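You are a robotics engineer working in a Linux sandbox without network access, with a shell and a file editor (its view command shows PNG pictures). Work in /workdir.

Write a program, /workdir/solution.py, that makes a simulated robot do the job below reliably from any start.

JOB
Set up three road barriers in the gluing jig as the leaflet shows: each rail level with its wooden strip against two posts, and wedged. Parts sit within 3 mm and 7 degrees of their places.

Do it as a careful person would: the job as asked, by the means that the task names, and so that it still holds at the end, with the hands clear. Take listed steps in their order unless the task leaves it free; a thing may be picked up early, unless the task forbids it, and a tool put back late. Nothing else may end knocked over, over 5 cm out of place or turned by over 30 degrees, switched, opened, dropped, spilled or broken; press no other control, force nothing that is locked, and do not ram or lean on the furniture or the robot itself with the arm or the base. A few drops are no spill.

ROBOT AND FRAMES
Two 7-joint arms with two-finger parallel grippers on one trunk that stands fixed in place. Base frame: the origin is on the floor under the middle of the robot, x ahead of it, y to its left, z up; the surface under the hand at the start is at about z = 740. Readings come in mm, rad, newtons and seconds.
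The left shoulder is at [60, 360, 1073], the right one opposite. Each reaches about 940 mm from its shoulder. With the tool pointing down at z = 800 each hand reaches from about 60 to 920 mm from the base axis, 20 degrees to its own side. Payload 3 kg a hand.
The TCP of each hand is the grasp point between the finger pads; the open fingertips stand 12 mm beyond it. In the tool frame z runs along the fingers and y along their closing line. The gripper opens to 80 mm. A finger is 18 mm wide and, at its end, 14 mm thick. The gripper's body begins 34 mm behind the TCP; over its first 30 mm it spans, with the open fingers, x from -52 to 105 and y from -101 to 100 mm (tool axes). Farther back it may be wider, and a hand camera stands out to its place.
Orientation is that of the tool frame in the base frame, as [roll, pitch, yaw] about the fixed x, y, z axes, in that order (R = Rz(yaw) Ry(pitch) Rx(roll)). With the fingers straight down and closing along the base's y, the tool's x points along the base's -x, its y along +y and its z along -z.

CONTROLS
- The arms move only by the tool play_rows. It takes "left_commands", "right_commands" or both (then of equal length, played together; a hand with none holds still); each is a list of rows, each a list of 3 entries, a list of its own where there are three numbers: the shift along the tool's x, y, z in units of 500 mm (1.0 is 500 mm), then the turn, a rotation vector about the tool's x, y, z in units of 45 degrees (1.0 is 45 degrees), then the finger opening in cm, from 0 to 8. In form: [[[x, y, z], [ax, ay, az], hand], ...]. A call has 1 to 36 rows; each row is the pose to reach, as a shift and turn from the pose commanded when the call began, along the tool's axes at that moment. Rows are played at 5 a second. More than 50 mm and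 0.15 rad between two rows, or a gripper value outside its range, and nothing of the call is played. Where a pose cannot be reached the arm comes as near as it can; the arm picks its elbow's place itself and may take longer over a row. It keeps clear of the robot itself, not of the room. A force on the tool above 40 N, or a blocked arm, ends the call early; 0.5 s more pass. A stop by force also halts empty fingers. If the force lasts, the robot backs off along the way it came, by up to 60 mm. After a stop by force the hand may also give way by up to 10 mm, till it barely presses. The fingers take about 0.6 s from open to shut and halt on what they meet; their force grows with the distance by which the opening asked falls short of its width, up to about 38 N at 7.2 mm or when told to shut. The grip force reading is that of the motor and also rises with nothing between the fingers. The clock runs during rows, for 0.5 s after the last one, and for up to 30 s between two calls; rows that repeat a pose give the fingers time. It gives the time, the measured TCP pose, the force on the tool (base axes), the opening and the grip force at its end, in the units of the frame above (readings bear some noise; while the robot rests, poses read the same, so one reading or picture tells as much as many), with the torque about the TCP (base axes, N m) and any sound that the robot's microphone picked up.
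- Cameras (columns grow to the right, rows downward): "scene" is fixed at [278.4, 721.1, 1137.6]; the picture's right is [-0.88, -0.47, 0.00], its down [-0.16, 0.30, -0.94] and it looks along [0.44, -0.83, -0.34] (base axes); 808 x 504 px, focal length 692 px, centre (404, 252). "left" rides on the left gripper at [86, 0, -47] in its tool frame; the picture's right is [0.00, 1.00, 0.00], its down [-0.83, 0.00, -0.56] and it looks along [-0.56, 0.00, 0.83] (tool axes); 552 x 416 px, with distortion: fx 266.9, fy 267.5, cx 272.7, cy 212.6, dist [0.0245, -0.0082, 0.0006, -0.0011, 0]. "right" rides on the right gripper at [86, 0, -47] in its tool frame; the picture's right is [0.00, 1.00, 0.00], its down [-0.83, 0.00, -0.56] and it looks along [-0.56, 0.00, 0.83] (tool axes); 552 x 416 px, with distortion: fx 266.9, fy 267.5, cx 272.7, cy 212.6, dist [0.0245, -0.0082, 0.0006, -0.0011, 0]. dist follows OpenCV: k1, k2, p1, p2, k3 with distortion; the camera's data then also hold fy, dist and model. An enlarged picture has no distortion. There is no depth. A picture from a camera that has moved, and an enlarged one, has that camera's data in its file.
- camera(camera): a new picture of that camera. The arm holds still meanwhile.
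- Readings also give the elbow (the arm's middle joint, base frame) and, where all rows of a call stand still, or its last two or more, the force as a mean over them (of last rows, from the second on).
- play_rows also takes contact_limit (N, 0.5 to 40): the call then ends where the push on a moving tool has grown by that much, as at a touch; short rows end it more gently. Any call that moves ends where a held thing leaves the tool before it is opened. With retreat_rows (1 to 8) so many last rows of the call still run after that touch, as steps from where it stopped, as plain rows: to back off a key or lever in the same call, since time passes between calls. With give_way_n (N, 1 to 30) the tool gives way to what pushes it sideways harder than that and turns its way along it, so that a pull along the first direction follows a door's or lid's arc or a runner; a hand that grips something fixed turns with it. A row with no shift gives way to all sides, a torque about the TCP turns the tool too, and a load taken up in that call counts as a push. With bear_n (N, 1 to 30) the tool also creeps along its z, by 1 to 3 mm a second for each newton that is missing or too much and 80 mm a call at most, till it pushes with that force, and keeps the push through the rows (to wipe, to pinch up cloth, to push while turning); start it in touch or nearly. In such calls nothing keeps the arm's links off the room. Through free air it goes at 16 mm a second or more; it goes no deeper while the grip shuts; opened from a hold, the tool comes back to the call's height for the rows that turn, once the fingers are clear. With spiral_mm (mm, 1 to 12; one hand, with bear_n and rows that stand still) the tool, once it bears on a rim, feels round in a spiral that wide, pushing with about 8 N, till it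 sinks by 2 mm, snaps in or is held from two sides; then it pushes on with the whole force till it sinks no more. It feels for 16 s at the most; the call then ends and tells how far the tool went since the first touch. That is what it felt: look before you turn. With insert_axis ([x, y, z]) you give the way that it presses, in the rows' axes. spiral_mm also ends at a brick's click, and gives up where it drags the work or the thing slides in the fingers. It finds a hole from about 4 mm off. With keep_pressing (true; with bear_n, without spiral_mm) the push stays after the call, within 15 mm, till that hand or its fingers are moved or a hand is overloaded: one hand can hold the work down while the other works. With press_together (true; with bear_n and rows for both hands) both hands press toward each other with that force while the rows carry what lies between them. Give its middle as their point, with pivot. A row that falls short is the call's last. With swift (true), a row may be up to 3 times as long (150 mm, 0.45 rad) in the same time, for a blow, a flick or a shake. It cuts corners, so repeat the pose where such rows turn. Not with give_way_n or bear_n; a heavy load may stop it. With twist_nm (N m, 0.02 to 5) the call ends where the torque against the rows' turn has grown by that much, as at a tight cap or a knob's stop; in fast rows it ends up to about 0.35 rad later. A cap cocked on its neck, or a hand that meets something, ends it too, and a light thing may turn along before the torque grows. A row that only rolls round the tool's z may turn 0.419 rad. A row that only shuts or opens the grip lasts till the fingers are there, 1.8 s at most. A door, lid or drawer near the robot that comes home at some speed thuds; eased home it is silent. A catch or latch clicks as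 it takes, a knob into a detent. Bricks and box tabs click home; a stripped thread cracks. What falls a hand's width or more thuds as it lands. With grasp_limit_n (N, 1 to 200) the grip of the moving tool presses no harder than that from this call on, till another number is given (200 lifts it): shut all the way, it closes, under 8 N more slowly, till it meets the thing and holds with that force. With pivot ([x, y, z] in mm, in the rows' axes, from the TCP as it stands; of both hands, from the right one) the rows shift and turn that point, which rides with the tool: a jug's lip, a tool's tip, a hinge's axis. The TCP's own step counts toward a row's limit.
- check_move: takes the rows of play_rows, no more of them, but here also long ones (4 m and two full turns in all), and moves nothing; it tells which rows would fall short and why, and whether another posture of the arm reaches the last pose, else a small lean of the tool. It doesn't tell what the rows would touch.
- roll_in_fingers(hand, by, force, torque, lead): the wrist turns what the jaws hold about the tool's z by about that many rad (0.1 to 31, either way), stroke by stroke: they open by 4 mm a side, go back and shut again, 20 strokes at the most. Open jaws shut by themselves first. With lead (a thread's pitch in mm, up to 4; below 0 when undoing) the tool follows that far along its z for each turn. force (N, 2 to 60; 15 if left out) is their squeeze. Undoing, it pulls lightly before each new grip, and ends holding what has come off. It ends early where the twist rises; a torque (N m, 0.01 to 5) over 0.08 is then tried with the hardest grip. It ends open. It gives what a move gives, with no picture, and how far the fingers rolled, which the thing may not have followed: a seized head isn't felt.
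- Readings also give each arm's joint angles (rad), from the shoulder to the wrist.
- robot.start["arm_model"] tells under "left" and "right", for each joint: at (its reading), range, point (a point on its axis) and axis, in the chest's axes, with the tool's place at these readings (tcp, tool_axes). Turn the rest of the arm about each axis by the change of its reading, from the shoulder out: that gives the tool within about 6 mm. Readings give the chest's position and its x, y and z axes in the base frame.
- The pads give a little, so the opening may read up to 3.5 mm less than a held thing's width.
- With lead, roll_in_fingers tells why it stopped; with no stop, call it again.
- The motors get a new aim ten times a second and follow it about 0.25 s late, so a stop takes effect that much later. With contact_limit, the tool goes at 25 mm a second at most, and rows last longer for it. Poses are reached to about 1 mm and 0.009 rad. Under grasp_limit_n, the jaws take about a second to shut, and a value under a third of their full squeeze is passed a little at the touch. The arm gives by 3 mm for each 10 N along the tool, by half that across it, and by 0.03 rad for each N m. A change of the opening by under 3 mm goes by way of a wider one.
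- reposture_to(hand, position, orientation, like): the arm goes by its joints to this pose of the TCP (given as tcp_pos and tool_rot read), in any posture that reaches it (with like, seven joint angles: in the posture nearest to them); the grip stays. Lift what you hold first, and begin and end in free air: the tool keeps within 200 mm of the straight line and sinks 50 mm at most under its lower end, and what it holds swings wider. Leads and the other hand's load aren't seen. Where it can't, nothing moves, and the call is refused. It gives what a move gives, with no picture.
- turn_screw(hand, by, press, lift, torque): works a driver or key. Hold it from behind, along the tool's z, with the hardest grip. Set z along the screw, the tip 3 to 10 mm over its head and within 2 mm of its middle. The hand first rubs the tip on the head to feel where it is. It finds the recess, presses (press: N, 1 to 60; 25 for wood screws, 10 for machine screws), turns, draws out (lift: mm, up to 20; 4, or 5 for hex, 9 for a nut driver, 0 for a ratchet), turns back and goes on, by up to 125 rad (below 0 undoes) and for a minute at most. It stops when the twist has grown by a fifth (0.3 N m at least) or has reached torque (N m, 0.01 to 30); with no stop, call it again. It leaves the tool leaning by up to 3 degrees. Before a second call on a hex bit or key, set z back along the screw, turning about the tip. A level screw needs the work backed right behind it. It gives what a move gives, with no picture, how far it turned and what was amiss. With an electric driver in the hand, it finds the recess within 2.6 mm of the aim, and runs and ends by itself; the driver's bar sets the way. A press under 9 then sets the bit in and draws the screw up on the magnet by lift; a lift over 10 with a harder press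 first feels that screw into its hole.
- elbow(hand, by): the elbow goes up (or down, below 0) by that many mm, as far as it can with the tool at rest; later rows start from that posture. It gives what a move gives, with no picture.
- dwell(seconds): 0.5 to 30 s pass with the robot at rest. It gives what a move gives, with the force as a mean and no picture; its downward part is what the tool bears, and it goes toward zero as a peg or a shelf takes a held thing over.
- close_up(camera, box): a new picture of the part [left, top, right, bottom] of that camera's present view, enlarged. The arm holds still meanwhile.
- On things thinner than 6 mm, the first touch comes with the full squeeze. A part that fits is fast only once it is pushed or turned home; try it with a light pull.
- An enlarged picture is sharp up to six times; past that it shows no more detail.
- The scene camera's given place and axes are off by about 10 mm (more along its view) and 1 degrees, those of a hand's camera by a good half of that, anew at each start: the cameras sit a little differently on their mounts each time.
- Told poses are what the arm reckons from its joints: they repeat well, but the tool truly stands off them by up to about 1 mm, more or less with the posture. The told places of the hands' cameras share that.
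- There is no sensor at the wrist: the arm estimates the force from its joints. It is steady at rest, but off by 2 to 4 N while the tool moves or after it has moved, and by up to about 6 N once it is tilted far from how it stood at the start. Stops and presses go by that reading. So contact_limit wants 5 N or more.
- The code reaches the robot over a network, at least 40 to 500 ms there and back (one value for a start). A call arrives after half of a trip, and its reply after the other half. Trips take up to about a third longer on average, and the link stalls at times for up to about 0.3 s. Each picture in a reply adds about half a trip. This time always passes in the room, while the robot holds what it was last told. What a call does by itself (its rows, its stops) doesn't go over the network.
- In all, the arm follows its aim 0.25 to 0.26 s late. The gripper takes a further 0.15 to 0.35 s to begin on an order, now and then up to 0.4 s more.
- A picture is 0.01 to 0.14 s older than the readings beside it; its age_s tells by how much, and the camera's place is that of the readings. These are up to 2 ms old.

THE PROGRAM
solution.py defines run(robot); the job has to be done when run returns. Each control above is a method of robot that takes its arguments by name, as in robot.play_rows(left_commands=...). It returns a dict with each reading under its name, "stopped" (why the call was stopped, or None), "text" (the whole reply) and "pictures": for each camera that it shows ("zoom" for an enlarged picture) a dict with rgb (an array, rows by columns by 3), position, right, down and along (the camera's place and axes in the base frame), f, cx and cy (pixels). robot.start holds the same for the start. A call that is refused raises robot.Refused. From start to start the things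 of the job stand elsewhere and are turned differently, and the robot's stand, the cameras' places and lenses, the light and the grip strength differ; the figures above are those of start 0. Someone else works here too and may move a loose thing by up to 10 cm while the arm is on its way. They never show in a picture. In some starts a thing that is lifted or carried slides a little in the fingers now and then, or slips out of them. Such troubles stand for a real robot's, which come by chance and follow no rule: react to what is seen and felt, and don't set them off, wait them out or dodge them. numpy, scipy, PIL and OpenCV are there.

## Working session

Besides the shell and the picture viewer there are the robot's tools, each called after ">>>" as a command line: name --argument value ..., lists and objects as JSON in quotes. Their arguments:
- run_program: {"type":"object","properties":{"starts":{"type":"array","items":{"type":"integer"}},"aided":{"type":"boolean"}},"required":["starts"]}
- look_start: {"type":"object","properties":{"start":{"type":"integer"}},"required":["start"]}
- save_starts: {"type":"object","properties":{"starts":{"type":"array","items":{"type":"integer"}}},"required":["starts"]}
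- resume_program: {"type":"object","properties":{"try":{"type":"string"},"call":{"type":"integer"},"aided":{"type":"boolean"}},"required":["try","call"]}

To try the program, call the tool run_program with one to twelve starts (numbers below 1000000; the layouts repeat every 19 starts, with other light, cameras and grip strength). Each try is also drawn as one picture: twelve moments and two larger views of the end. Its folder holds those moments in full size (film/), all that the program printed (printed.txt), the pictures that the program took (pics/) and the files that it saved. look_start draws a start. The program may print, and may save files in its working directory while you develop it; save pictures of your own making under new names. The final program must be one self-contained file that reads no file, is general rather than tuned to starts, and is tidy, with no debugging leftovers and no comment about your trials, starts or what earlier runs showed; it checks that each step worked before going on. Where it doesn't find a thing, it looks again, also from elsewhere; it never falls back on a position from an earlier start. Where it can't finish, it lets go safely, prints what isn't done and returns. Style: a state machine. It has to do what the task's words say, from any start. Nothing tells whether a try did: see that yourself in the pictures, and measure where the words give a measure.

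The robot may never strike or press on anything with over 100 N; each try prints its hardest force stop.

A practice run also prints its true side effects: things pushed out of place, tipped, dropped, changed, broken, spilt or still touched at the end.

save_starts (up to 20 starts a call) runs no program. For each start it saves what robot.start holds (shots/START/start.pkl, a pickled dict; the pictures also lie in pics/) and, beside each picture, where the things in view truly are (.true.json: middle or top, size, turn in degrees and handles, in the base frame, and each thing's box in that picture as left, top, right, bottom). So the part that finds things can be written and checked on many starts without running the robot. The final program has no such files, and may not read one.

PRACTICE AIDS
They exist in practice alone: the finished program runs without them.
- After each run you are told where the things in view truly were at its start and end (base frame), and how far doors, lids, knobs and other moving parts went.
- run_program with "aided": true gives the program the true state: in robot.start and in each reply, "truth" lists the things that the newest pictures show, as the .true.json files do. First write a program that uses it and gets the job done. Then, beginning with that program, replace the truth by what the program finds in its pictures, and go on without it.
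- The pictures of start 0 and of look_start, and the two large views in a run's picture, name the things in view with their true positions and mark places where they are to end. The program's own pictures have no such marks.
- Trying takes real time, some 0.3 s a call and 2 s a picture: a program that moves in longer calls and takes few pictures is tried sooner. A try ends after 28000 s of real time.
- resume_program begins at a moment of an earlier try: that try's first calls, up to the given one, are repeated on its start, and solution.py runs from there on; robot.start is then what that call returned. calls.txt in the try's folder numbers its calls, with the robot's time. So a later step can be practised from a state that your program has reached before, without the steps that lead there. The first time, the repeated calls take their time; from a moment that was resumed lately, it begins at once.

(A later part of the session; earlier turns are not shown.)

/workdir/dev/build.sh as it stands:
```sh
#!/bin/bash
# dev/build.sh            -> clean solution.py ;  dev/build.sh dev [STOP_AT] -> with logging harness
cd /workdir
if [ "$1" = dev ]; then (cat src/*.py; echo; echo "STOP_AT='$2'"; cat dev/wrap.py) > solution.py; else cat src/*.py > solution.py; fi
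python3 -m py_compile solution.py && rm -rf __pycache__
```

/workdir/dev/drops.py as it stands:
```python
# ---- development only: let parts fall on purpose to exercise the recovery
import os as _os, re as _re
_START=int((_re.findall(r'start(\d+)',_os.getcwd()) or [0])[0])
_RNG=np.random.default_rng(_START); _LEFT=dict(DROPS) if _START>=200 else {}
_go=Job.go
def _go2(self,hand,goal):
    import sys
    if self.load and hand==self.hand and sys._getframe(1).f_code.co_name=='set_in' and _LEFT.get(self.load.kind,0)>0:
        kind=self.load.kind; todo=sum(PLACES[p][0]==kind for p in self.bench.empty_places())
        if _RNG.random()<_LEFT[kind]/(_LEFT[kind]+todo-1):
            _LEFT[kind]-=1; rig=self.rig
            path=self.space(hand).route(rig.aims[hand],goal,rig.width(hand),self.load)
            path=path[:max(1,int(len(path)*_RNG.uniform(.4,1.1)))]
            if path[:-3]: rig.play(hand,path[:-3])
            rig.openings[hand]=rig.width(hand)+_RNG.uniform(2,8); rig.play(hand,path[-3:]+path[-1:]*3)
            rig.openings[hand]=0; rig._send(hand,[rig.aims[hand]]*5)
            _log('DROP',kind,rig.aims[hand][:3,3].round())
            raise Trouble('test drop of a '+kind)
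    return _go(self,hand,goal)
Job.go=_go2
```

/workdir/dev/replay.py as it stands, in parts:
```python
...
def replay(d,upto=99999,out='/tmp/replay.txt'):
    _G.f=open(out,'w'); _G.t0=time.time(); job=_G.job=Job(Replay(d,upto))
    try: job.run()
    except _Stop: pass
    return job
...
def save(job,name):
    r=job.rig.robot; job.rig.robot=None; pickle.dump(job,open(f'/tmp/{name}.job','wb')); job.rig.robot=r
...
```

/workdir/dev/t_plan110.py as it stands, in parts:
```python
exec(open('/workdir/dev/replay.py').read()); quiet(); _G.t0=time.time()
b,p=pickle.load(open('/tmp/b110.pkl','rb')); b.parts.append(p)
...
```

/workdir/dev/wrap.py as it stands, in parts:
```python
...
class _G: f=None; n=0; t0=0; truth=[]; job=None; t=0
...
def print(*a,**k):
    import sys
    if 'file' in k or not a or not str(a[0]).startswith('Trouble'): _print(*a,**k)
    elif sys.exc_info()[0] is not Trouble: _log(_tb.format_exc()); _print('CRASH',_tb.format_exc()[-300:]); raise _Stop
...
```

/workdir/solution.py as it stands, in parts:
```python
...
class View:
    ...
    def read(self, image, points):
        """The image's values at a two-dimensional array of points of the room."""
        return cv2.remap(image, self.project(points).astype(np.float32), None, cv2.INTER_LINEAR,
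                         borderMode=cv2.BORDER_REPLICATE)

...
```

```bash
cd /workdir && export OMP_NUM_THREADS=1 && cat > /tmp/r215.py <<'E'
exec(open('/workdir/dev/replay.py').read())
DROPS=dict(post=2,rail=3,wedge=1)
exec(open('/workdir/dev/drops.py').read().replace("_START=int((_re.findall(r'start(\\d+)',_os.getcwd()) or [0])[0])","_START=215"))
job=replay('runs/029_start215',574); save(job,'j215'); print('saved',_G.n)
E
(SRC=/workdir/dev/src_v11 nohup python3 /tmp/r215.py > /tmp/r215.out 2>&1 &); dev/build.sh; cp solution.py dev/solution_v12_clean.py; cp -r src dev/src_v12; free -m
```

```text
               total        used        free      shared  buff/cache   available
Mem:            3984         405        3350          13         488        3579
Swap:              0           0           0
```

>>> run_program --starts '[113,114,115,116,117,118]'

```text
start 113: the program ran to its end; ended at 1151 s after 548 calls; force stops 0; side effects: none; picture: runs/032_start113/film.png
truly, at the start (base frame, mm): gluing jig middle [690.0, -120.0, 763.0], turned -90.0 degrees; large barrier post middle [536.0, 290.0, 759.0], turned -160.0 degrees; large barrier post middle [588.0, 135.0, 767.0], turned 154.0 degrees; large barrier rail middle [537.0, -397.0, 748.0], turned -48.0 degrees; red wedge middle [593.0, 55.0, 774.0], turned 129.0 degrees; large barrier post middle [731.0, 340.0, 759.0], turned -117.0 degrees; large barrier post middle [690.0, 153.0, 767.0], turned -88.0 degrees; large barrier rail middle [647.0, -413.0, 764.0], turned -84.0 degrees; red wedge middle [694.0, 20.0, 756.0], turned 178.0 degrees; large barrier post middle [832.0, 192.0, 759.0], turned -36.0 degrees; large barrier post middle [789.0, 127.0, 767.0], turned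 7.0 degrees; large barrier rail middle [690.0, -364.0, 758.0], turned 87.0 degrees; red wedge middle [753.0, 80.0, 774.0], turned -90.0 degrees; post board middle [690.0, 155.0, 755.0], turned -90.0 degrees; green rag middle [677.0, 426.0, 761.0], its own corners [[681.0, 487.0, 742.0], [595.0, 451.0, 742.0], [751.0, 447.0, 764.0], [779.0, 439.0, 741.0]], 24% lying open; rail board middle [687.0, -409.0, 754.0], turned -84.0 degrees
truly, at the end (base frame, mm): gluing jig middle [690.0, -120.0, 763.0], turned -90.0 degrees; large barrier post middle [766.0, -49.0, 776.0], turned -90.0 degrees; large barrier post middle [766.0, -189.0, 776.0], turned -90.0 degrees; large barrier rail middle [623.0, -120.0, 784.0], turned 90.0 degrees; red wedge middle [612.0, -120.0, 783.0], turned -90.0 degrees; large barrier post middle [638.0, -50.0, 776.0], turned 90.0 degrees; large barrier post middle [702.0, -190.0, 776.0], turned -90.0 degrees; large barrier rail middle [751.0, -120.0, 784.0], turned -90.0 degrees; red wedge middle [741.0, -119.0, 783.0], turned -90.0 degrees; large barrier post middle [638.0, -190.0, 776.0], turned -90.0 degrees; large barrier post middle [702.0, -50.0, 776.0], turned -90.0 degrees; large barrier rail middle [687.0, -120.0, 784.0], turned -90.0 degrees; red wedge middle [677.0, -120.0, 783.0], turned -90.0 degrees; rail board middle [687.0, -409.0, 754.0], turned -83.0 degrees; green rag middle [677.0, 426.0, 761.0], its own corners [[681.0, 487.0, 742.0], [595.0, 451.0, 742.0], [751.0, 447.0, 764.0], [779.0, 439.0, 741.0]], 24% lying open; finished sample barrier middle [764.0, -400.0, 767.0], turned -84.0 degrees
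All three barriers are set up and wedged.

start 114: the program ran to its end; ended at 928 s after 496 calls; force stops 0; side effects: none; picture: runs/032_start114/film.png
truly, at the start (base frame, mm): gluing jig middle [740.0, -120.0, 763.0], turned -90.0 degrees; large barrier post middle [602.0, 284.0, 759.0], turned -3.0 degrees; large barrier post middle [654.0, 135.0, 767.0], turned 52.0 degrees; large barrier rail middle [612.0, -475.0, 743.0], turned 88.0 degrees; red wedge middle [673.0, 80.0, 774.0], turned -90.0 degrees; large barrier post middle [819.0, 334.0, 759.0], turned 165.0 degrees; large barrier post middle [740.0, 153.0, 767.0], turned -88.0 degrees; large barrier rail middle [679.0, -441.0, 751.0], turned 90.0 degrees; red wedge middle [738.0, 80.0, 774.0], turned -89.0 degrees; large barrier post middle [815.0, 257.0, 767.0], turned 86.0 degrees; large barrier post middle [810.0, 153.0, 767.0], turned -94.0 degrees; large barrier rail middle [748.0, -396.0, 764.0], turned -91.0 degrees; red wedge middle [756.0, 84.0, 774.0], turned -82.0 degrees; post board middle [740.0, 155.0, 755.0], turned -90.0 degrees; green rag middle [727.0, 426.0, 761.0], its own corners [[731.0, 487.0, 742.0], [645.0, 451.0, 742.0], [801.0, 447.0, 764.0], [829.0, 439.0, 741.0]], 24% lying open; rail board middle [743.0, -396.0, 754.0], turned -91.0 degrees
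truly, at the end (base frame, mm): gluing jig middle [740.0, -120.0, 763.0], turned -90.0 degrees; large barrier post middle [816.0, -49.0, 776.0], turned 90.0 degrees; large barrier post middle [816.0, -190.0, 776.0], turned 90.0 degrees; large barrier rail middle [737.0, -120.0, 784.0], turned 90.0 degrees; red wedge middle [791.0, -120.0, 783.0], turned -90.0 degrees; large barrier post middle [752.0, -190.0, 776.0], turned -90.0 degrees; large barrier post middle [752.0, -50.0, 776.0], turned -90.0 degrees; large barrier rail middle [673.0, -120.0, 784.0], turned 90.0 degrees; red wedge middle [727.0, -119.0, 783.0], turned -90.0 degrees; large barrier post middle [688.0, -190.0, 776.0], turned 90.0 degrees; large barrier post middle [688.0, -50.0, 776.0], turned -90.0 degrees; large barrier rail middle [801.0, -120.0, 784.0], turned -90.0 degrees; red wedge middle [662.0, -120.0, 783.0], turned -90.0 degrees; rail board middle [743.0, -396.0, 754.0], turned -91.0 degrees
Trouble in set_in: the post is no longer in the fingers
Trouble in set_in: the post is no longer in the fingers
All three barriers are set up and wedged.

start 115: the program ran to its end; ended at 1061 s after 496 calls; force stops 0; side effects: none; picture: runs/032_start115/film.png
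truly, at the start (base frame, mm): gluing jig middle [740.0, -70.0, 763.0], turned -90.0 degrees; large barrier post middle [568.0, 366.0, 759.0], turned 122.0 degrees; large barrier post middle [600.0, 214.0, 759.0], turned -17.0 degrees; large barrier rail middle [556.0, -261.0, 743.0], turned 78.0 degrees; red wedge middle [644.0, 115.0, 774.0], turned 44.0 degrees; large barrier post middle [697.0, 381.0, 759.0], turned 157.0 degrees; large barrier post middle [740.0, 203.0, 767.0], turned -88.0 degrees; large barrier rail middle [697.0, -352.0, 764.0], turned -80.0 degrees; red wedge middle [710.0, 140.0, 774.0], turned -145.0 degrees; large barrier post middle [776.0, 381.0, 759.0], turned -31.0 degrees; large barrier post middle [797.0, 196.0, 767.0], turned -173.0 degrees; large barrier rail middle [741.0, -345.0, 764.0], turned -80.0 degrees; red wedge middle [828.0, 134.0, 774.0], turned -98.0 degrees; rail board middle [736.0, -346.0, 754.0], turned -80.0 degrees; finished sample barrier middle [813.0, -332.0, 767.0], turned -80.0 degrees; post board middle [740.0, 205.0, 755.0], turned -90.0 degrees
truly, at the end (base frame, mm): gluing jig middle [701.0, -72.0, 763.0], turned -90.0 degrees; large barrier post middle [713.0, -142.0, 776.0], turned 90.0 degrees; large barrier post middle [778.0, -3.0, 776.0], turned -90.0 degrees; large barrier rail middle [635.0, -72.0, 784.0], turned 90.0 degrees; red wedge middle [752.0, -72.0, 783.0], turned -91.0 degrees; large barrier post middle [649.0, -142.0, 776.0], turned 90.0 degrees; large barrier post middle [777.0, -143.0, 776.0], turned 90.0 degrees; large barrier rail middle [698.0, -72.0, 784.0], turned -90.0 degrees; red wedge middle [688.0, -72.0, 783.0], turned -90.0 degrees; large barrier post middle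 [650.0, -2.0, 776.0], turned -90.0 degrees; large barrier post middle [714.0, -2.0, 776.0], turned 90.0 degrees; large barrier rail middle [762.0, -72.0, 784.0], turned -90.0 degrees; red wedge middle [623.0, -72.0, 783.0], turned -91.0 degrees; rail board middle [735.0, -346.0, 754.0], turned -81.0 degrees
All three barriers are set up and wedged.

start 116: the program ran to its end; ended at 1144 s after 581 calls; force stops 0; side effects: none; picture: runs/032_start116/film.png
truly, at the start (base frame, mm): gluing jig middle [690.0, -70.0, 763.0], turned -90.0 degrees; large barrier post middle [610.0, 311.0, 767.0], turned 10.0 degrees; large barrier post middle [575.0, 242.0, 765.0], turned -138.0 degrees; large barrier rail middle [563.0, -363.0, 748.0], turned 102.0 degrees; red wedge middle [565.0, 69.0, 747.0], turned 78.0 degrees; large barrier post middle [680.0, 322.0, 765.0], turned 31.0 degrees; large barrier post middle [690.0, 203.0, 767.0], turned -88.0 degrees; large barrier rail middle [649.0, -372.0, 764.0], turned -86.0 degrees; red wedge middle [665.0, 141.0, 774.0], turned -99.0 degrees; large barrier post middle [790.0, 359.0, 759.0], turned -102.0 degrees; large barrier post middle [831.0, 202.0, 759.0], turned -48.0 degrees; large barrier rail middle [694.0, -369.0, 764.0], turned -86.0 degrees; red wedge middle [731.0, 120.0, 774.0], turned 127.0 degrees; rail board middle [689.0, -369.0, 754.0], turned -86.0 degrees; post board middle [690.0, 205.0, 755.0], turned -90.0 degrees; finished sample barrier middle [767.0, -364.0, 767.0], turned -86.0 degrees
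truly, at the end (base frame, mm): gluing jig middle [690.0, -70.0, 763.0], turned -90.0 degrees; large barrier post middle [766.0, 1.0, 776.0], turned -90.0 degrees; large barrier post middle [766.0, -139.0, 776.0], turned -90.0 degrees; large barrier rail middle [623.0, -70.0, 784.0], turned 90.0 degrees; red wedge middle [676.0, -70.0, 783.0], turned -90.0 degrees; large barrier post middle [702.0, -140.0, 776.0], turned -90.0 degrees; large barrier post middle [702.0, 0.0, 776.0], turned -90.0 degrees; large barrier rail middle [751.0, -70.0, 784.0], turned -90.0 degrees; red wedge middle [612.0, -70.0, 783.0], turned -90.0 degrees; large barrier post middle [638.0, 0.0, 776.0], turned -90.0 degrees; large barrier post middle [638.0, -140.0, 776.0], turned -90.0 degrees; large barrier rail middle [687.0, -70.0, 784.0], turned -90.0 degrees; red wedge middle [741.0, -70.0, 783.0], turned -90.0 degrees; rail board middle [688.0, -370.0, 754.0], turned -87.0 degrees; green rag middle [677.0, 476.0, 761.0], its own corners [[681.0, 537.0, 742.0], [595.0, 501.0, 742.0], [751.0, 497.0, 764.0], [779.0, 489.0, 741.0]], 24% lying open; finished sample barrier middle [766.0, -365.0, 767.0], turned -87.0 degrees
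Trouble in pick_up: the right arm was stopped: stopped in row 4 (right hand): the held thing left the tool; the commanded pose is now the measured one
All three barriers are set up and wedged.

start 117: the program ran to its end; ended at 908 s after 503 calls; force stops 0; side effects: none; picture: runs/032_start117/film.png
truly, at the start (base frame, mm): gluing jig middle [649.0, -67.0, 763.0], turned -94.0 degrees; large barrier post middle [483.0, 293.0, 759.0], turned -51.0 degrees; large barrier post middle [514.0, 212.0, 763.0], turned 115.0 degrees; large barrier rail middle [457.0, -323.0, 743.0], turned 126.0 degrees; red wedge middle [461.0, 181.0, 766.0], turned -44.0 degrees; large barrier post middle [629.0, 362.0, 759.0], turned 108.0 degrees; large barrier post middle [640.0, 203.0, 767.0], turned -88.0 degrees; large barrier rail middle [603.0, -376.0, 764.0], turned -94.0 degrees; red wedge middle [677.0, 112.0, 774.0], turned 104.0 degrees; large barrier post middle [747.0, 332.0, 763.0], turned -130.0 degrees; large barrier post middle [727.0, 189.0, 767.0], turned 112.0 degrees; large barrier rail middle [648.0, -379.0, 764.0], turned -94.0 degrees; red wedge middle [788.0, 134.0, 745.0], turned 108.0 degrees; post board middle [640.0, 205.0, 755.0], turned -90.0 degrees; rail board middle [643.0, -379.0, 754.0], turned -94.0 degrees; green rag middle [627.0, 476.0, 761.0], its own corners [[631.0, 537.0, 742.0], [545.0, 501.0, 742.0], [701.0, 497.0, 764.0], [729.0, 489.0, 741.0]], 24% lying open
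truly, at the end (base frame, mm): gluing jig middle [649.0, -67.0, 763.0], turned -94.0 degrees; large barrier post middle [730.0, -3.0, 776.0], turned -94.0 degrees; large barrier post middle [720.0, -142.0, 776.0], turned 86.0 degrees; large barrier rail middle [582.0, -62.0, 784.0], turned -94.0 degrees; red wedge middle [699.0, -71.0, 783.0], turned -95.0 degrees; large barrier post middle [656.0, -138.0, 776.0], turned 86.0 degrees; large barrier post middle [603.0, 7.0, 776.0], turned -94.0 degrees; large barrier rail middle [646.0, -67.0, 784.0], turned -94.0 degrees; red wedge middle [636.0, -66.0, 783.0], turned -94.0 degrees; large barrier post middle [592.0, -133.0, 776.0], turned 86.0 degrees; large barrier post middle [666.0, 2.0, 776.0], turned 86.0 degrees; large barrier rail middle [710.0, -71.0, 784.0], turned -94.0 degrees; red wedge middle [572.0, -61.0, 783.0], turned -94.0 degrees; rail board middle [643.0, -379.0, 754.0], turned -94.0 degrees; green rag middle [627.0, 476.0, 761.0], its own corners [[631.0, 537.0, 742.0], [545.0, 501.0, 742.0], [701.0, 497.0, 764.0], [729.0, 489.0, 741.0]], 24% lying open; finished sample barrier middle [721.0, -385.0, 767.0], turned -94.0 degrees
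All three barriers are set up and wedged.

start 118: the program ran to its end; ended at 989 s after 538 calls; force stops 0; side effects: none; picture: runs/032_start118/film.png
truly, at the start (base frame, mm): gluing jig middle [640.0, -70.0, 763.0], turned -90.0 degrees; large barrier post middle [456.0, 138.0, 759.0], turned 26.0 degrees; large barrier post middle [570.0, 203.0, 767.0], turned -93.0 degrees; large barrier rail middle [541.0, -383.0, 751.0], turned -105.0 degrees; red wedge middle [520.0, 125.0, 766.0], turned -150.0 degrees; large barrier post middle [699.0, 389.0, 759.0], turned -23.0 degrees; large barrier post middle [640.0, 203.0, 767.0], turned -88.0 degrees; large barrier rail middle [595.0, -345.0, 764.0], turned -92.0 degrees; red wedge middle [613.0, 134.0, 774.0], turned 24.0 degrees; large barrier post middle [724.0, 325.0, 765.0], turned 16.0 degrees; large barrier post middle [763.0, 208.0, 763.0], turned 51.0 degrees; large barrier rail middle [640.0, -347.0, 764.0], turned -92.0 degrees; red wedge middle [697.0, 175.0, 774.0], turned -42.0 degrees; post board middle [640.0, 205.0, 755.0], turned -90.0 degrees; rail board middle [635.0, -347.0, 754.0], turned -92.0 degrees; finished sample barrier middle [713.0, -350.0, 767.0], turned -92.0 degrees
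truly, at the end (base frame, mm): gluing jig middle [601.0, -72.0, 763.0], turned -90.0 degrees; large barrier post middle [677.0, -141.0, 776.0], turned 90.0 degrees; large barrier post middle [613.0, -142.0, 776.0], turned -90.0 degrees; large barrier rail middle [534.0, -72.0, 784.0], turned -90.0 degrees; red wedge middle [651.0, -72.0, 783.0], turned -90.0 degrees; large barrier post middle [677.0, -2.0, 776.0], turned -90.0 degrees; large barrier post middle [613.0, -2.0, 776.0], turned -90.0 degrees; large barrier rail middle [598.0, -72.0, 784.0], turned -90.0 degrees; red wedge middle [523.0, -71.0, 783.0], turned -90.0 degrees; large barrier post middle [549.0, -141.0, 776.0], turned -90.0 degrees; large barrier post middle [549.0, -1.0, 776.0], turned -90.0 degrees; large barrier rail middle [662.0, -72.0, 784.0], turned -90.0 degrees; red wedge middle [587.0, -72.0, 783.0], turned -90.0 degrees; rail board middle [635.0, -347.0, 754.0], turned -92.0 degrees; green rag middle [627.0, 476.0, 761.0], its own corners [[632.0, 536.0, 742.0], [545.0, 501.0, 742.0], [702.0, 497.0, 764.0], [729.0, 488.0, 741.0]], 24% lying open; finished sample barrier middle [713.0, -350.0, 767.0], turned -92.0 degrees
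Trouble in pick_up: the post did not come free
Trouble in pick_up: the fingers did not close on the post
All three barriers are set up and wedged.
```

```bash
cd /workdir && cat /tmp/r215.out; grep -c "DRAW_JIG" runs/02[4569]*/log.txt | grep -v ":0" | tr '\n' ' '; grep -n "TROUBLE" runs/024_start23/log.txt runs/025_start42/log.txt | head; rm -f /tmp/m.png; python3 dev/ends.py runs/032_*; cat dev/ends.py
```

```text
Traceback (most recent call last):
  File "/tmp/r215.py", line 1, in <module>
    exec(open('/workdir/dev/replay.py').read())
    ~~~~^^^^^^^^^^^^^^^^^^^^^^^^^^^^^^^^^^^^^^^
  File "<string>", line 4, in <module>
  File "/workdir/dev/wrap.py", line 61, in <module>
    _hook(Rig,'reposture',lambda s,r,h,*a:'untwist %s q %s off %.1f %.1f'%(h,np.round(s.readings[h+'_joint angles'],1),*apart(s.aims[h],UNTWIST_AT[h])))
    ~~~~~^^^^^^^^^^^^^^^^^^^^^^^^^^^^^^^^^^^^^^^^^^^^^^^^^^^^^^^^^^^^^^^^^^^^^^^^^^^^^^^^^^^^^^^^^^^^^^^^^^^^^^^^^^^^^^^^^^^^^^^^^^^^^^^^^^^^^^^^^^^^^^^
  File "/workdir/dev/wrap.py", line 32, in _hook
    f=getattr(cls,name)
AttributeError: type object 'Rig' has no attribute 'reposture'
runs/024_start20/log.txt:1 runs/025_start30/log.txt:1 runs/025_start42/log.txt:1 runs/025_start55/log.txt:1 runs/026_start39/log.txt:1 runs/026_start49/log.txt:1 runs/026_start55/log.txt:1 runs/026_start74/log.txt:1 runs/029_start106/log.txt:1 runs/029_start112/log.txt:1 import sys,glob
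from PIL import Image,ImageDraw
runs=sys.argv[1:]
W,H=520,392
cols=3
m=Image.new('RGB',(W*cols,H*((len(runs)+cols-1)//cols)))
for k,r in enumerate(runs):
    p=sorted(glob.glob(r+'/pics/*.png'),key=lambda s:int(s.split('/')[-1].split('_')[0]))[-1]
    im=Image.open(p).convert('RGB').resize((W,H),Image.LANCZOS); ImageDraw.Draw(im).text((4,4),r,fill='yellow')
    m.paste(im,(k%cols*W,k//cols*H))
m.save('/tmp/m.png')grep: runs/024_start23/log.txt: No such file or directory
```

View /tmp/m.png

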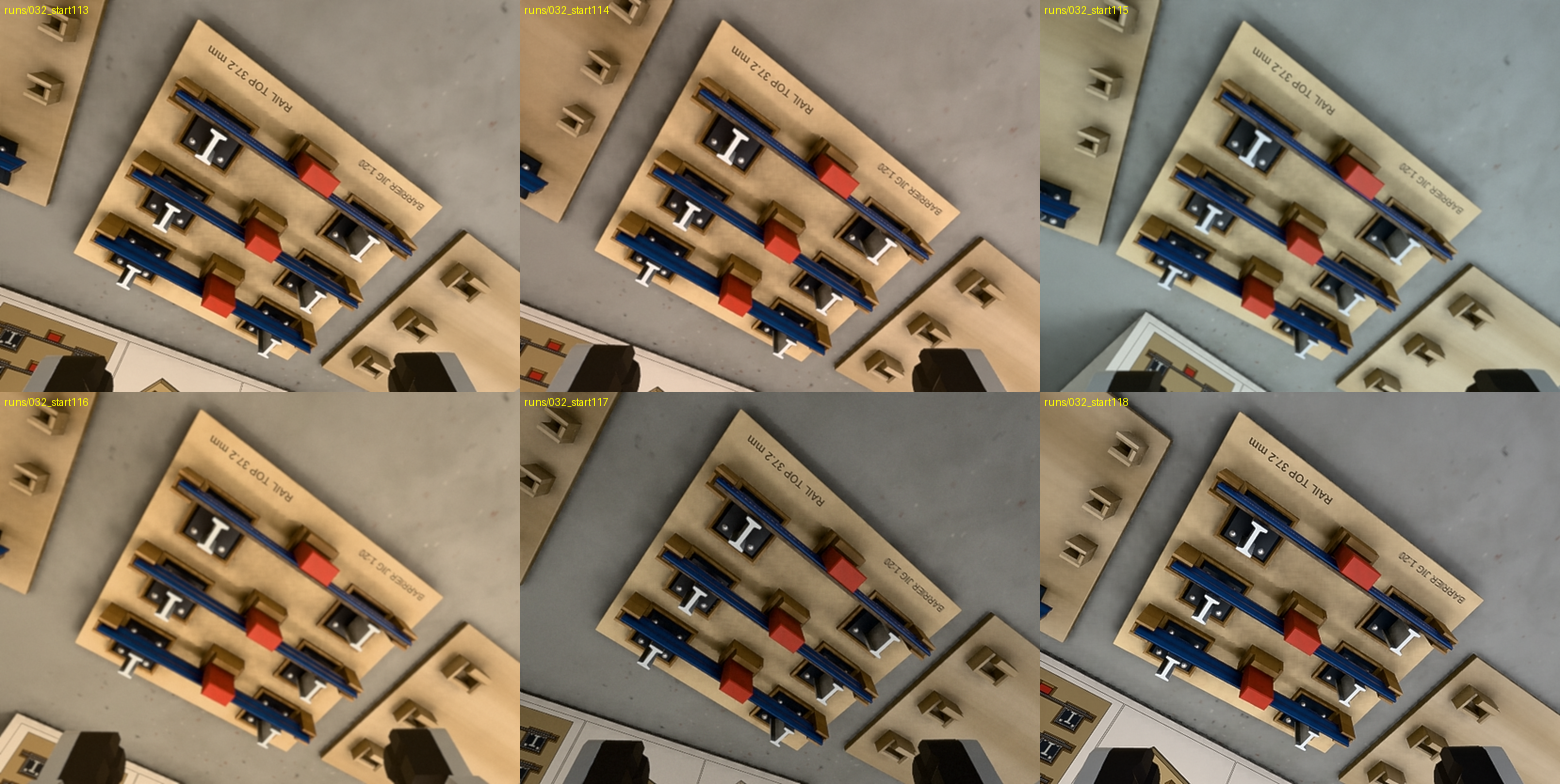

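```bash
cd /workdir && export OMP_NUM_THREADS=1 && sed -i "61s/^_hook(Rig,'reposture'/_hook(Rig,'reposture' if hasattr(Rig,'reposture') else 'untwist'/" dev/wrap.py; (SRC=/workdir/dev/src_v11 nohup python3 /tmp/r215.py > /tmp/r215.out 2>&1 &); cmp solution.py dev/solution_v12_clean.py
```

```text
(no output)
```

>>> run_program --starts '[119,120,121,122,123,124,125]'

```text
start 119: the program ran to its end; ended at 755 s after 432 calls; force stops 0; side effects: none; picture: runs/033_start119/film.png
truly, at the start (base frame, mm): gluing jig middle [690.0, 30.0, 763.0], turned -90.0 degrees; large barrier post middle [531.0, 355.0, 759.0], turned 175.0 degrees; large barrier post middle [608.0, 290.0, 767.0], turned -30.0 degrees; large barrier rail middle [555.0, -203.0, 749.0], turned -54.0 degrees; red wedge middle [538.0, 186.0, 766.0], turned -81.0 degrees; large barrier post middle [697.0, 349.0, 767.0], turned -73.0 degrees; large barrier post middle [690.0, 286.0, 767.0], turned -85.0 degrees; large barrier rail middle [653.0, -251.0, 764.0], turned -91.0 degrees; red wedge middle [663.0, 198.0, 774.0], turned 102.0 degrees; large barrier post middle [756.0, 364.0, 767.0], turned -84.0 degrees; large barrier post middle [789.0, 269.0, 767.0], turned 157.0 degrees; large barrier rail middle [698.0, -251.0, 764.0], turned -91.0 degrees; red wedge middle [735.0, 182.0, 774.0], turned 83.0 degrees; post board middle [690.0, 288.0, 755.0], turned -87.0 degrees
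truly, at the end (base frame, mm): gluing jig middle [690.0, 30.0, 763.0], turned -90.0 degrees; large barrier post middle [766.0, -40.0, 776.0], turned 90.0 degrees; large barrier post middle [702.0, -40.0, 776.0], turned -90.0 degrees; large barrier rail middle [623.0, 30.0, 784.0], turned -90.0 degrees; red wedge middle [741.0, 30.0, 783.0], turned -90.0 degrees; large barrier post middle [702.0, 100.0, 776.0], turned -90.0 degrees; large barrier post middle [638.0, -40.0, 776.0], turned -90.0 degrees; large barrier rail middle [751.0, 30.0, 784.0], turned -90.0 degrees; red wedge middle [612.0, 30.0, 783.0], turned -90.0 degrees; large barrier post middle [638.0, 100.0, 776.0], turned -90.0 degrees; large barrier post middle [766.0, 100.0, 776.0], turned 90.0 degrees; large barrier rail middle [687.0, 30.0, 784.0], turned -90.0 degrees; red wedge middle [676.0, 30.0, 783.0], turned -90.0 degrees; rail board middle [693.0, -252.0, 754.0], turned -91.0 degrees; green rag middle [677.0, 576.0, 761.0], its own corners [[682.0, 636.0, 742.0], [595.0, 601.0, 742.0], [752.0, 597.0, 764.0], [779.0, 588.0, 741.0]], 24% lying open
All three barriers are set up and wedged.

start 120: the program ran to its end; ended at 1222 s after 531 calls; force stops 0; side effects: none; picture: runs/033_start120/film.png
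truly, at the start (base frame, mm): gluing jig middle [690.0, -70.0, 763.0], turned -90.0 degrees; large barrier post middle [465.0, 202.0, 759.0], turned 78.0 degrees; large barrier post middle [535.0, 133.0, 759.0], turned -67.0 degrees; large barrier rail middle [501.0, -343.0, 743.0], turned 37.0 degrees; red wedge middle [612.0, 73.0, 766.0], turned 6.0 degrees; large barrier post middle [697.0, 341.0, 763.0], turned 130.0 degrees; large barrier post middle [690.0, 203.0, 767.0], turned -88.0 degrees; large barrier rail middle [646.0, -355.0, 764.0], turned -100.0 degrees; red wedge middle [674.0, 82.0, 766.0], turned -2.0 degrees; large barrier post middle [769.0, 330.0, 764.0], turned 68.0 degrees; large barrier post middle [788.0, 208.0, 767.0], turned 79.0 degrees; large barrier rail middle [690.0, -363.0, 764.0], turned -100.0 degrees; red wedge middle [714.0, 110.0, 774.0], turned 36.0 degrees; rail board middle [685.0, -362.0, 754.0], turned -100.0 degrees; green rag middle [677.0, 476.0, 761.0], its own corners [[681.0, 537.0, 742.0], [595.0, 501.0, 742.0], [751.0, 497.0, 764.0], [779.0, 489.0, 741.0]], 24% lying open; post board middle [690.0, 205.0, 755.0], turned -90.0 degrees
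truly, at the end (base frame, mm): gluing jig middle [690.0, -70.0, 763.0], turned -90.0 degrees; large barrier post middle [766.0, -140.0, 776.0], turned 90.0 degrees; large barrier post middle [702.0, -139.0, 776.0], turned -90.0 degrees; large barrier rail middle [623.0, -69.0, 784.0], turned -90.0 degrees; red wedge middle [676.0, -70.0, 783.0], turned -90.0 degrees; large barrier post middle [638.0, 0.0, 776.0], turned 90.0 degrees; large barrier post middle [702.0, 0.0, 776.0], turned -90.0 degrees; large barrier rail middle [751.0, -69.0, 784.0], turned -90.0 degrees; red wedge middle [741.0, -69.0, 783.0], turned -90.0 degrees; large barrier post middle [766.0, 0.0, 776.0], turned -90.0 degrees; large barrier post middle [638.0, -140.0, 776.0], turned 90.0 degrees; large barrier rail middle [687.0, -69.0, 784.0], turned -90.0 degrees; red wedge middle [613.0, -70.0, 783.0], turned -90.0 degrees; rail board middle [685.0, -362.0, 754.0], turned -100.0 degrees; green rag middle [677.0, 476.0, 761.0], its own corners [[681.0, 537.0, 742.0], [595.0, 501.0, 742.0], [751.0, 497.0, 764.0], [779.0, 489.0, 741.0]], 24% lying open; finished sample barrier middle [762.0, -377.0, 767.0], turned -100.0 degrees
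Trouble in set_in: the rail is not seen in the fingers
Trouble in put_away: the right arm was stopped: stopped in row 8 (right hand): the held thing left the tool; the commanded pose is now the measured one
All three barriers are set up and wedged.

start 121: the program ran to its end; ended at 1039 s after 501 calls; force stops 0; side effects: none; picture: runs/033_start121/film.png
truly, at the start (base frame, mm): gluing jig middle [640.0, -70.0, 763.0], turned -90.0 degrees; large barrier post middle [517.0, 271.0, 763.0], turned -93.0 degrees; large barrier post middle [460.0, 98.0, 759.0], turned -75.0 degrees; large barrier rail middle [462.0, -299.0, 743.0], turned 89.0 degrees; red wedge middle [590.0, 142.0, 774.0], turned -84.0 degrees; large barrier post middle [639.0, 313.0, 767.0], turned -129.0 degrees; large barrier post middle [640.0, 203.0, 767.0], turned -88.0 degrees; large barrier rail middle [600.0, -339.0, 764.0], turned -88.0 degrees; red wedge middle [670.0, 152.0, 774.0], turned 95.0 degrees; large barrier post middle [781.0, 220.0, 759.0], turned -3.0 degrees; large barrier post middle [710.0, 203.0, 767.0], turned -94.0 degrees; large barrier rail middle [645.0, -337.0, 764.0], turned -88.0 degrees; red wedge middle [743.0, 148.0, 774.0], turned -19.0 degrees; post board middle [640.0, 205.0, 755.0], turned -90.0 degrees; rail board middle [640.0, -338.0, 754.0], turned -88.0 degrees; finished sample barrier middle [718.0, -335.0, 767.0], turned -88.0 degrees
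truly, at the end (base frame, mm): gluing jig middle [640.0, -70.0, 763.0], turned -90.0 degrees; large barrier post middle [588.0, -140.0, 776.0], turned -90.0 degrees; large barrier post middle [716.0, -140.0, 776.0], turned -90.0 degrees; large barrier rail middle [573.0, -70.0, 784.0], turned 90.0 degrees; red wedge middle [690.0, -70.0, 783.0], turned -90.0 degrees; large barrier post middle [716.0, 0.0, 776.0], turned 90.0 degrees; large barrier post middle [652.0, -140.0, 776.0], turned -90.0 degrees; large barrier rail middle [637.0, -70.0, 784.0], turned -90.0 degrees; red wedge middle [562.0, -70.0, 783.0], turned -90.0 degrees; large barrier post middle [588.0, 0.0, 776.0], turned -90.0 degrees; large barrier post middle [652.0, 0.0, 776.0], turned -90.0 degrees; large barrier rail middle [701.0, -70.0, 784.0], turned -90.0 degrees; red wedge middle [626.0, -70.0, 783.0], turned -90.0 degrees; rail board middle [640.0, -338.0, 754.0], turned -88.0 degrees; green rag middle [627.0, 476.0, 761.0], its own corners [[632.0, 536.0, 742.0], [545.0, 501.0, 742.0], [702.0, 497.0, 764.0], [729.0, 488.0, 741.0]], 24% lying open; finished sample barrier middle [718.0, -335.0, 767.0], turned -88.0 degrees
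Trouble in pick_up: the fingers did not close on the rail
Trouble in pick_up: the rail did not come free
All three barriers are set up and wedged.

start 122: the program ran to its end; ended at 1081 s after 479 calls; force stops 0; side effects: none; picture: runs/033_start122/film.png
truly, at the start (base frame, mm): gluing jig middle [640.0, -70.0, 763.0], turned -90.0 degrees; large barrier post middle [506.0, 349.0, 759.0], turned 82.0 degrees; large barrier post middle [570.0, 203.0, 767.0], turned -93.0 degrees; large barrier rail middle [477.0, -262.0, 743.0], turned -94.0 degrees; red wedge middle [573.0, 130.0, 774.0], turned -90.0 degrees; large barrier post middle [611.0, 382.0, 759.0], turned -137.0 degrees; large barrier post middle [645.0, 236.0, 767.0], turned 35.0 degrees; large barrier rail middle [603.0, -345.0, 764.0], turned -91.0 degrees; red wedge middle [638.0, 130.0, 774.0], turned -90.0 degrees; large barrier post middle [733.0, 376.0, 759.0], turned -34.0 degrees; large barrier post middle [775.0, 242.0, 759.0], turned -116.0 degrees; large barrier rail middle [648.0, -346.0, 764.0], turned -91.0 degrees; red wedge middle [774.0, 161.0, 766.0], turned -121.0 degrees; finished sample barrier middle [721.0, -347.0, 767.0], turned -91.0 degrees; rail board middle [643.0, -345.0, 754.0], turned -91.0 degrees; post board middle [640.0, 205.0, 755.0], turned -90.0 degrees
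truly, at the end (base frame, mm): gluing jig middle [640.0, -70.0, 763.0], turned -90.0 degrees; large barrier post middle [588.0, -140.0, 776.0], turned -90.0 degrees; large barrier post middle [716.0, -140.0, 776.0], turned -90.0 degrees; large barrier rail middle [573.0, -70.0, 784.0], turned -90.0 degrees; red wedge middle [562.0, -70.0, 783.0], turned -90.0 degrees; large barrier post middle [716.0, 0.0, 776.0], turned 90.0 degrees; large barrier post middle [652.0, -140.0, 776.0], turned -90.0 degrees; large barrier rail middle [701.0, -70.0, 784.0], turned -90.0 degrees; red wedge middle [626.0, -70.0, 783.0], turned -90.0 degrees; large barrier post middle [588.0, 0.0, 776.0], turned -90.0 degrees; large barrier post middle [652.0, 0.0, 776.0], turned 90.0 degrees; large barrier rail middle [637.0, -70.0, 784.0], turned -90.0 degrees; red wedge middle [691.0, -70.0, 783.0], turned -90.0 degrees; rail board middle [643.0, -345.0, 754.0], turned -91.0 degrees; green rag middle [627.0, 476.0, 761.0], its own corners [[631.0, 537.0, 742.0], [545.0, 501.0, 742.0], [701.0, 497.0, 764.0], [729.0, 489.0, 741.0]], 24% lying open; finished sample barrier middle [721.0, -347.0, 767.0], turned -91.0 degrees
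Trouble in pick_up: the fingers did not close on the post
All three barriers are set up and wedged.

start 123: the program ran to its end; ended at 892 s after 461 calls; force stops 0; side effects: none; picture: runs/033_start123/film.png
truly, at the start (base frame, mm): gluing jig middle [690.0, -120.0, 763.0], turned -90.0 degrees; large barrier post middle [591.0, 280.0, 764.0], turned -140.0 degrees; large barrier post middle [589.0, 169.0, 767.0], turned -29.0 degrees; large barrier rail middle [528.0, -493.0, 748.0], turned -137.0 degrees; red wedge middle [638.0, 34.0, 766.0], turned -164.0 degrees; large barrier post middle [689.0, 326.0, 759.0], turned -136.0 degrees; large barrier post middle [690.0, 153.0, 767.0], turned -88.0 degrees; large barrier rail middle [557.0, -345.0, 750.0], turned -25.0 degrees; red wedge middle [709.0, 50.0, 774.0], turned 136.0 degrees; large barrier post middle [785.0, 248.0, 767.0], turned 63.0 degrees; large barrier post middle [760.0, 188.0, 767.0], turned 2.0 degrees; large barrier rail middle [695.0, -425.0, 764.0], turned -87.0 degrees; red wedge middle [823.0, 71.0, 766.0], turned 102.0 degrees; green rag middle [677.0, 426.0, 761.0], its own corners [[681.0, 487.0, 742.0], [595.0, 451.0, 742.0], [751.0, 447.0, 764.0], [779.0, 439.0, 741.0]], 24% lying open; post board middle [690.0, 155.0, 755.0], turned -90.0 degrees; rail board middle [690.0, -425.0, 754.0], turned -87.0 degrees
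truly, at the end (base frame, mm): gluing jig middle [690.0, -120.0, 763.0], turned -90.0 degrees; large barrier post middle [702.0, -190.0, 776.0], turned -90.0 degrees; large barrier post middle [766.0, -189.0, 776.0], turned 90.0 degrees; large barrier rail middle [623.0, -120.0, 784.0], turned -90.0 degrees; red wedge middle [740.0, -119.0, 783.0], turned -90.0 degrees; large barrier post middle [702.0, -50.0, 776.0], turned 90.0 degrees; large barrier post middle [638.0, -50.0, 776.0], turned -90.0 degrees; large barrier rail middle [687.0, -120.0, 784.0], turned 90.0 degrees; red wedge middle [677.0, -120.0, 783.0], turned -90.0 degrees; large barrier post middle [638.0, -190.0, 776.0], turned -90.0 degrees; large barrier post middle [766.0, -50.0, 776.0], turned -90.0 degrees; large barrier rail middle [751.0, -120.0, 784.0], turned -90.0 degrees; red wedge middle [613.0, -120.0, 783.0], turned -90.0 degrees; rail board middle [690.0, -425.0, 754.0], turned -87.0 degrees; green rag middle [677.0, 426.0, 761.0], its own corners [[681.0, 487.0, 742.0], [595.0, 451.0, 742.0], [751.0, 447.0, 764.0], [779.0, 439.0, 741.0]], 24% lying open
All three barriers are set up and wedged.

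start 124: the program ran to its end; ended at 967 s after 481 calls; force stops 0; side effects: none; picture: runs/033_start124/film.png
truly, at the start (base frame, mm): gluing jig middle [640.0, -70.0, 763.0], turned -90.0 degrees; large barrier post middle [578.0, 371.0, 759.0], turned 22.0 degrees; large barrier post middle [542.0, 213.0, 767.0], turned 177.0 degrees; large barrier rail middle [464.0, -285.0, 743.0], turned 86.0 degrees; red wedge middle [573.0, 130.0, 774.0], turned -90.0 degrees; large barrier post middle [622.0, 299.0, 767.0], turned 112.0 degrees; large barrier post middle [640.0, 203.0, 767.0], turned -88.0 degrees; large barrier rail middle [534.0, -313.0, 751.0], turned -72.0 degrees; red wedge middle [638.0, 130.0, 774.0], turned -90.0 degrees; large barrier post middle [715.0, 395.0, 759.0], turned 140.0 degrees; large barrier post middle [740.0, 194.0, 767.0], turned 116.0 degrees; large barrier rail middle [645.0, -355.0, 764.0], turned -90.0 degrees; red wedge middle [794.0, 172.0, 766.0], turned -72.0 degrees; post board middle [640.0, 205.0, 755.0], turned -90.0 degrees; green rag middle [627.0, 476.0, 761.0], its own corners [[632.0, 536.0, 742.0], [545.0, 501.0, 742.0], [702.0, 497.0, 764.0], [729.0, 488.0, 741.0]], 24% lying open; finished sample barrier middle [718.0, -355.0, 767.0], turned -90.0 degrees
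truly, at the end (base frame, mm): gluing jig middle [640.0, -70.0, 763.0], turned -90.0 degrees; large barrier post middle [716.0, 0.0, 776.0], turned -90.0 degrees; large barrier post middle [716.0, -140.0, 776.0], turned -90.0 degrees; large barrier rail middle [637.0, -70.0, 784.0], turned 90.0 degrees; red wedge middle [626.0, -70.0, 783.0], turned -89.0 degrees; large barrier post middle [588.0, -140.0, 776.0], turned 90.0 degrees; large barrier post middle [588.0, 0.0, 776.0], turned -90.0 degrees; large barrier rail middle [573.0, -70.0, 784.0], turned -90.0 degrees; red wedge middle [691.0, -70.0, 783.0], turned -90.0 degrees; large barrier post middle [652.0, -140.0, 776.0], turned 90.0 degrees; large barrier post middle [652.0, 0.0, 776.0], turned 90.0 degrees; large barrier rail middle [701.0, -70.0, 784.0], turned -90.0 degrees; red wedge middle [562.0, -70.0, 783.0], turned -90.0 degrees; rail board middle [647.0, -354.0, 754.0], turned -90.0 degrees; green rag middle [627.0, 476.0, 761.0], its own corners [[632.0, 536.0, 742.0], [545.0, 501.0, 742.0], [702.0, 497.0, 764.0], [729.0, 488.0, 741.0]], 24% lying open; finished sample barrier middle [725.0, -354.0, 767.0], turned -90.0 degrees
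Trouble in set_in: the left arm was stopped: stopped in row 7 (left hand): the held thing left the tool; the commanded pose is now the measured one
All three barriers are set up and wedged.

start 125: the program ran to its end; ended at 974 s after 528 calls; force stops 0; side effects: none; picture: runs/033_start125/film.png
truly, at the start (base frame, mm): gluing jig middle [790.0, -20.0, 763.0], turned -90.0 degrees; large barrier post middle [673.0, 313.0, 764.0], turned -5.0 degrees; large barrier post middle [633.0, 183.0, 759.0], turned 148.0 degrees; large barrier rail middle [666.0, -166.0, 743.0], turned -1.0 degrees; red wedge middle [729.0, 211.0, 774.0], turned 39.0 degrees; large barrier post middle [750.0, 420.0, 759.0], turned -163.0 degrees; large barrier post middle [792.0, 266.0, 767.0], turned -9.0 degrees; large barrier rail middle [750.0, -305.0, 764.0], turned -90.0 degrees; red wedge middle [754.0, 132.0, 766.0], turned -29.0 degrees; large barrier post middle [860.0, 327.0, 767.0], turned -87.0 degrees; large barrier post middle [860.0, 253.0, 767.0], turned -94.0 degrees; large barrier rail middle [795.0, -305.0, 764.0], turned -90.0 degrees; red wedge middle [853.0, 180.0, 774.0], turned -90.0 degrees; post board middle [790.0, 255.0, 755.0], turned -90.0 degrees; rail board middle [790.0, -305.0, 754.0], turned -90.0 degrees
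truly, at the end (base frame, mm): gluing jig middle [751.0, -22.0, 763.0], turned -90.0 degrees; large barrier post middle [763.0, -92.0, 776.0], turned 90.0 degrees; large barrier post middle [827.0, -92.0, 776.0], turned -90.0 degrees; large barrier rail middle [684.0, -21.0, 784.0], turned 90.0 degrees; red wedge middle [673.0, -21.0, 783.0], turned -91.0 degrees; large barrier post middle [763.0, 48.0, 776.0], turned 90.0 degrees; large barrier post middle [826.0, 48.0, 776.0], turned -90.0 degrees; large barrier rail middle [748.0, -22.0, 784.0], turned -90.0 degrees; red wedge middle [737.0, -21.0, 783.0], turned -90.0 degrees; large barrier post middle [699.0, -92.0, 776.0], turned -90.0 degrees; large barrier post middle [699.0, 48.0, 776.0], turned -90.0 degrees; large barrier rail middle [812.0, -22.0, 784.0], turned -90.0 degrees; red wedge middle [801.0, -22.0, 783.0], turned -90.0 degrees
Trouble in set_in: the left arm was stopped: stopped in row 9 (left hand): the held thing left the tool; the commanded pose is now the measured one
All three barriers are set up and wedged.
```

```bash
cd /workdir; cat /tmp/r215.out; rm -f /tmp/m.png; python3 dev/ends.py runs/033_*
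```

```text
saved 574
```

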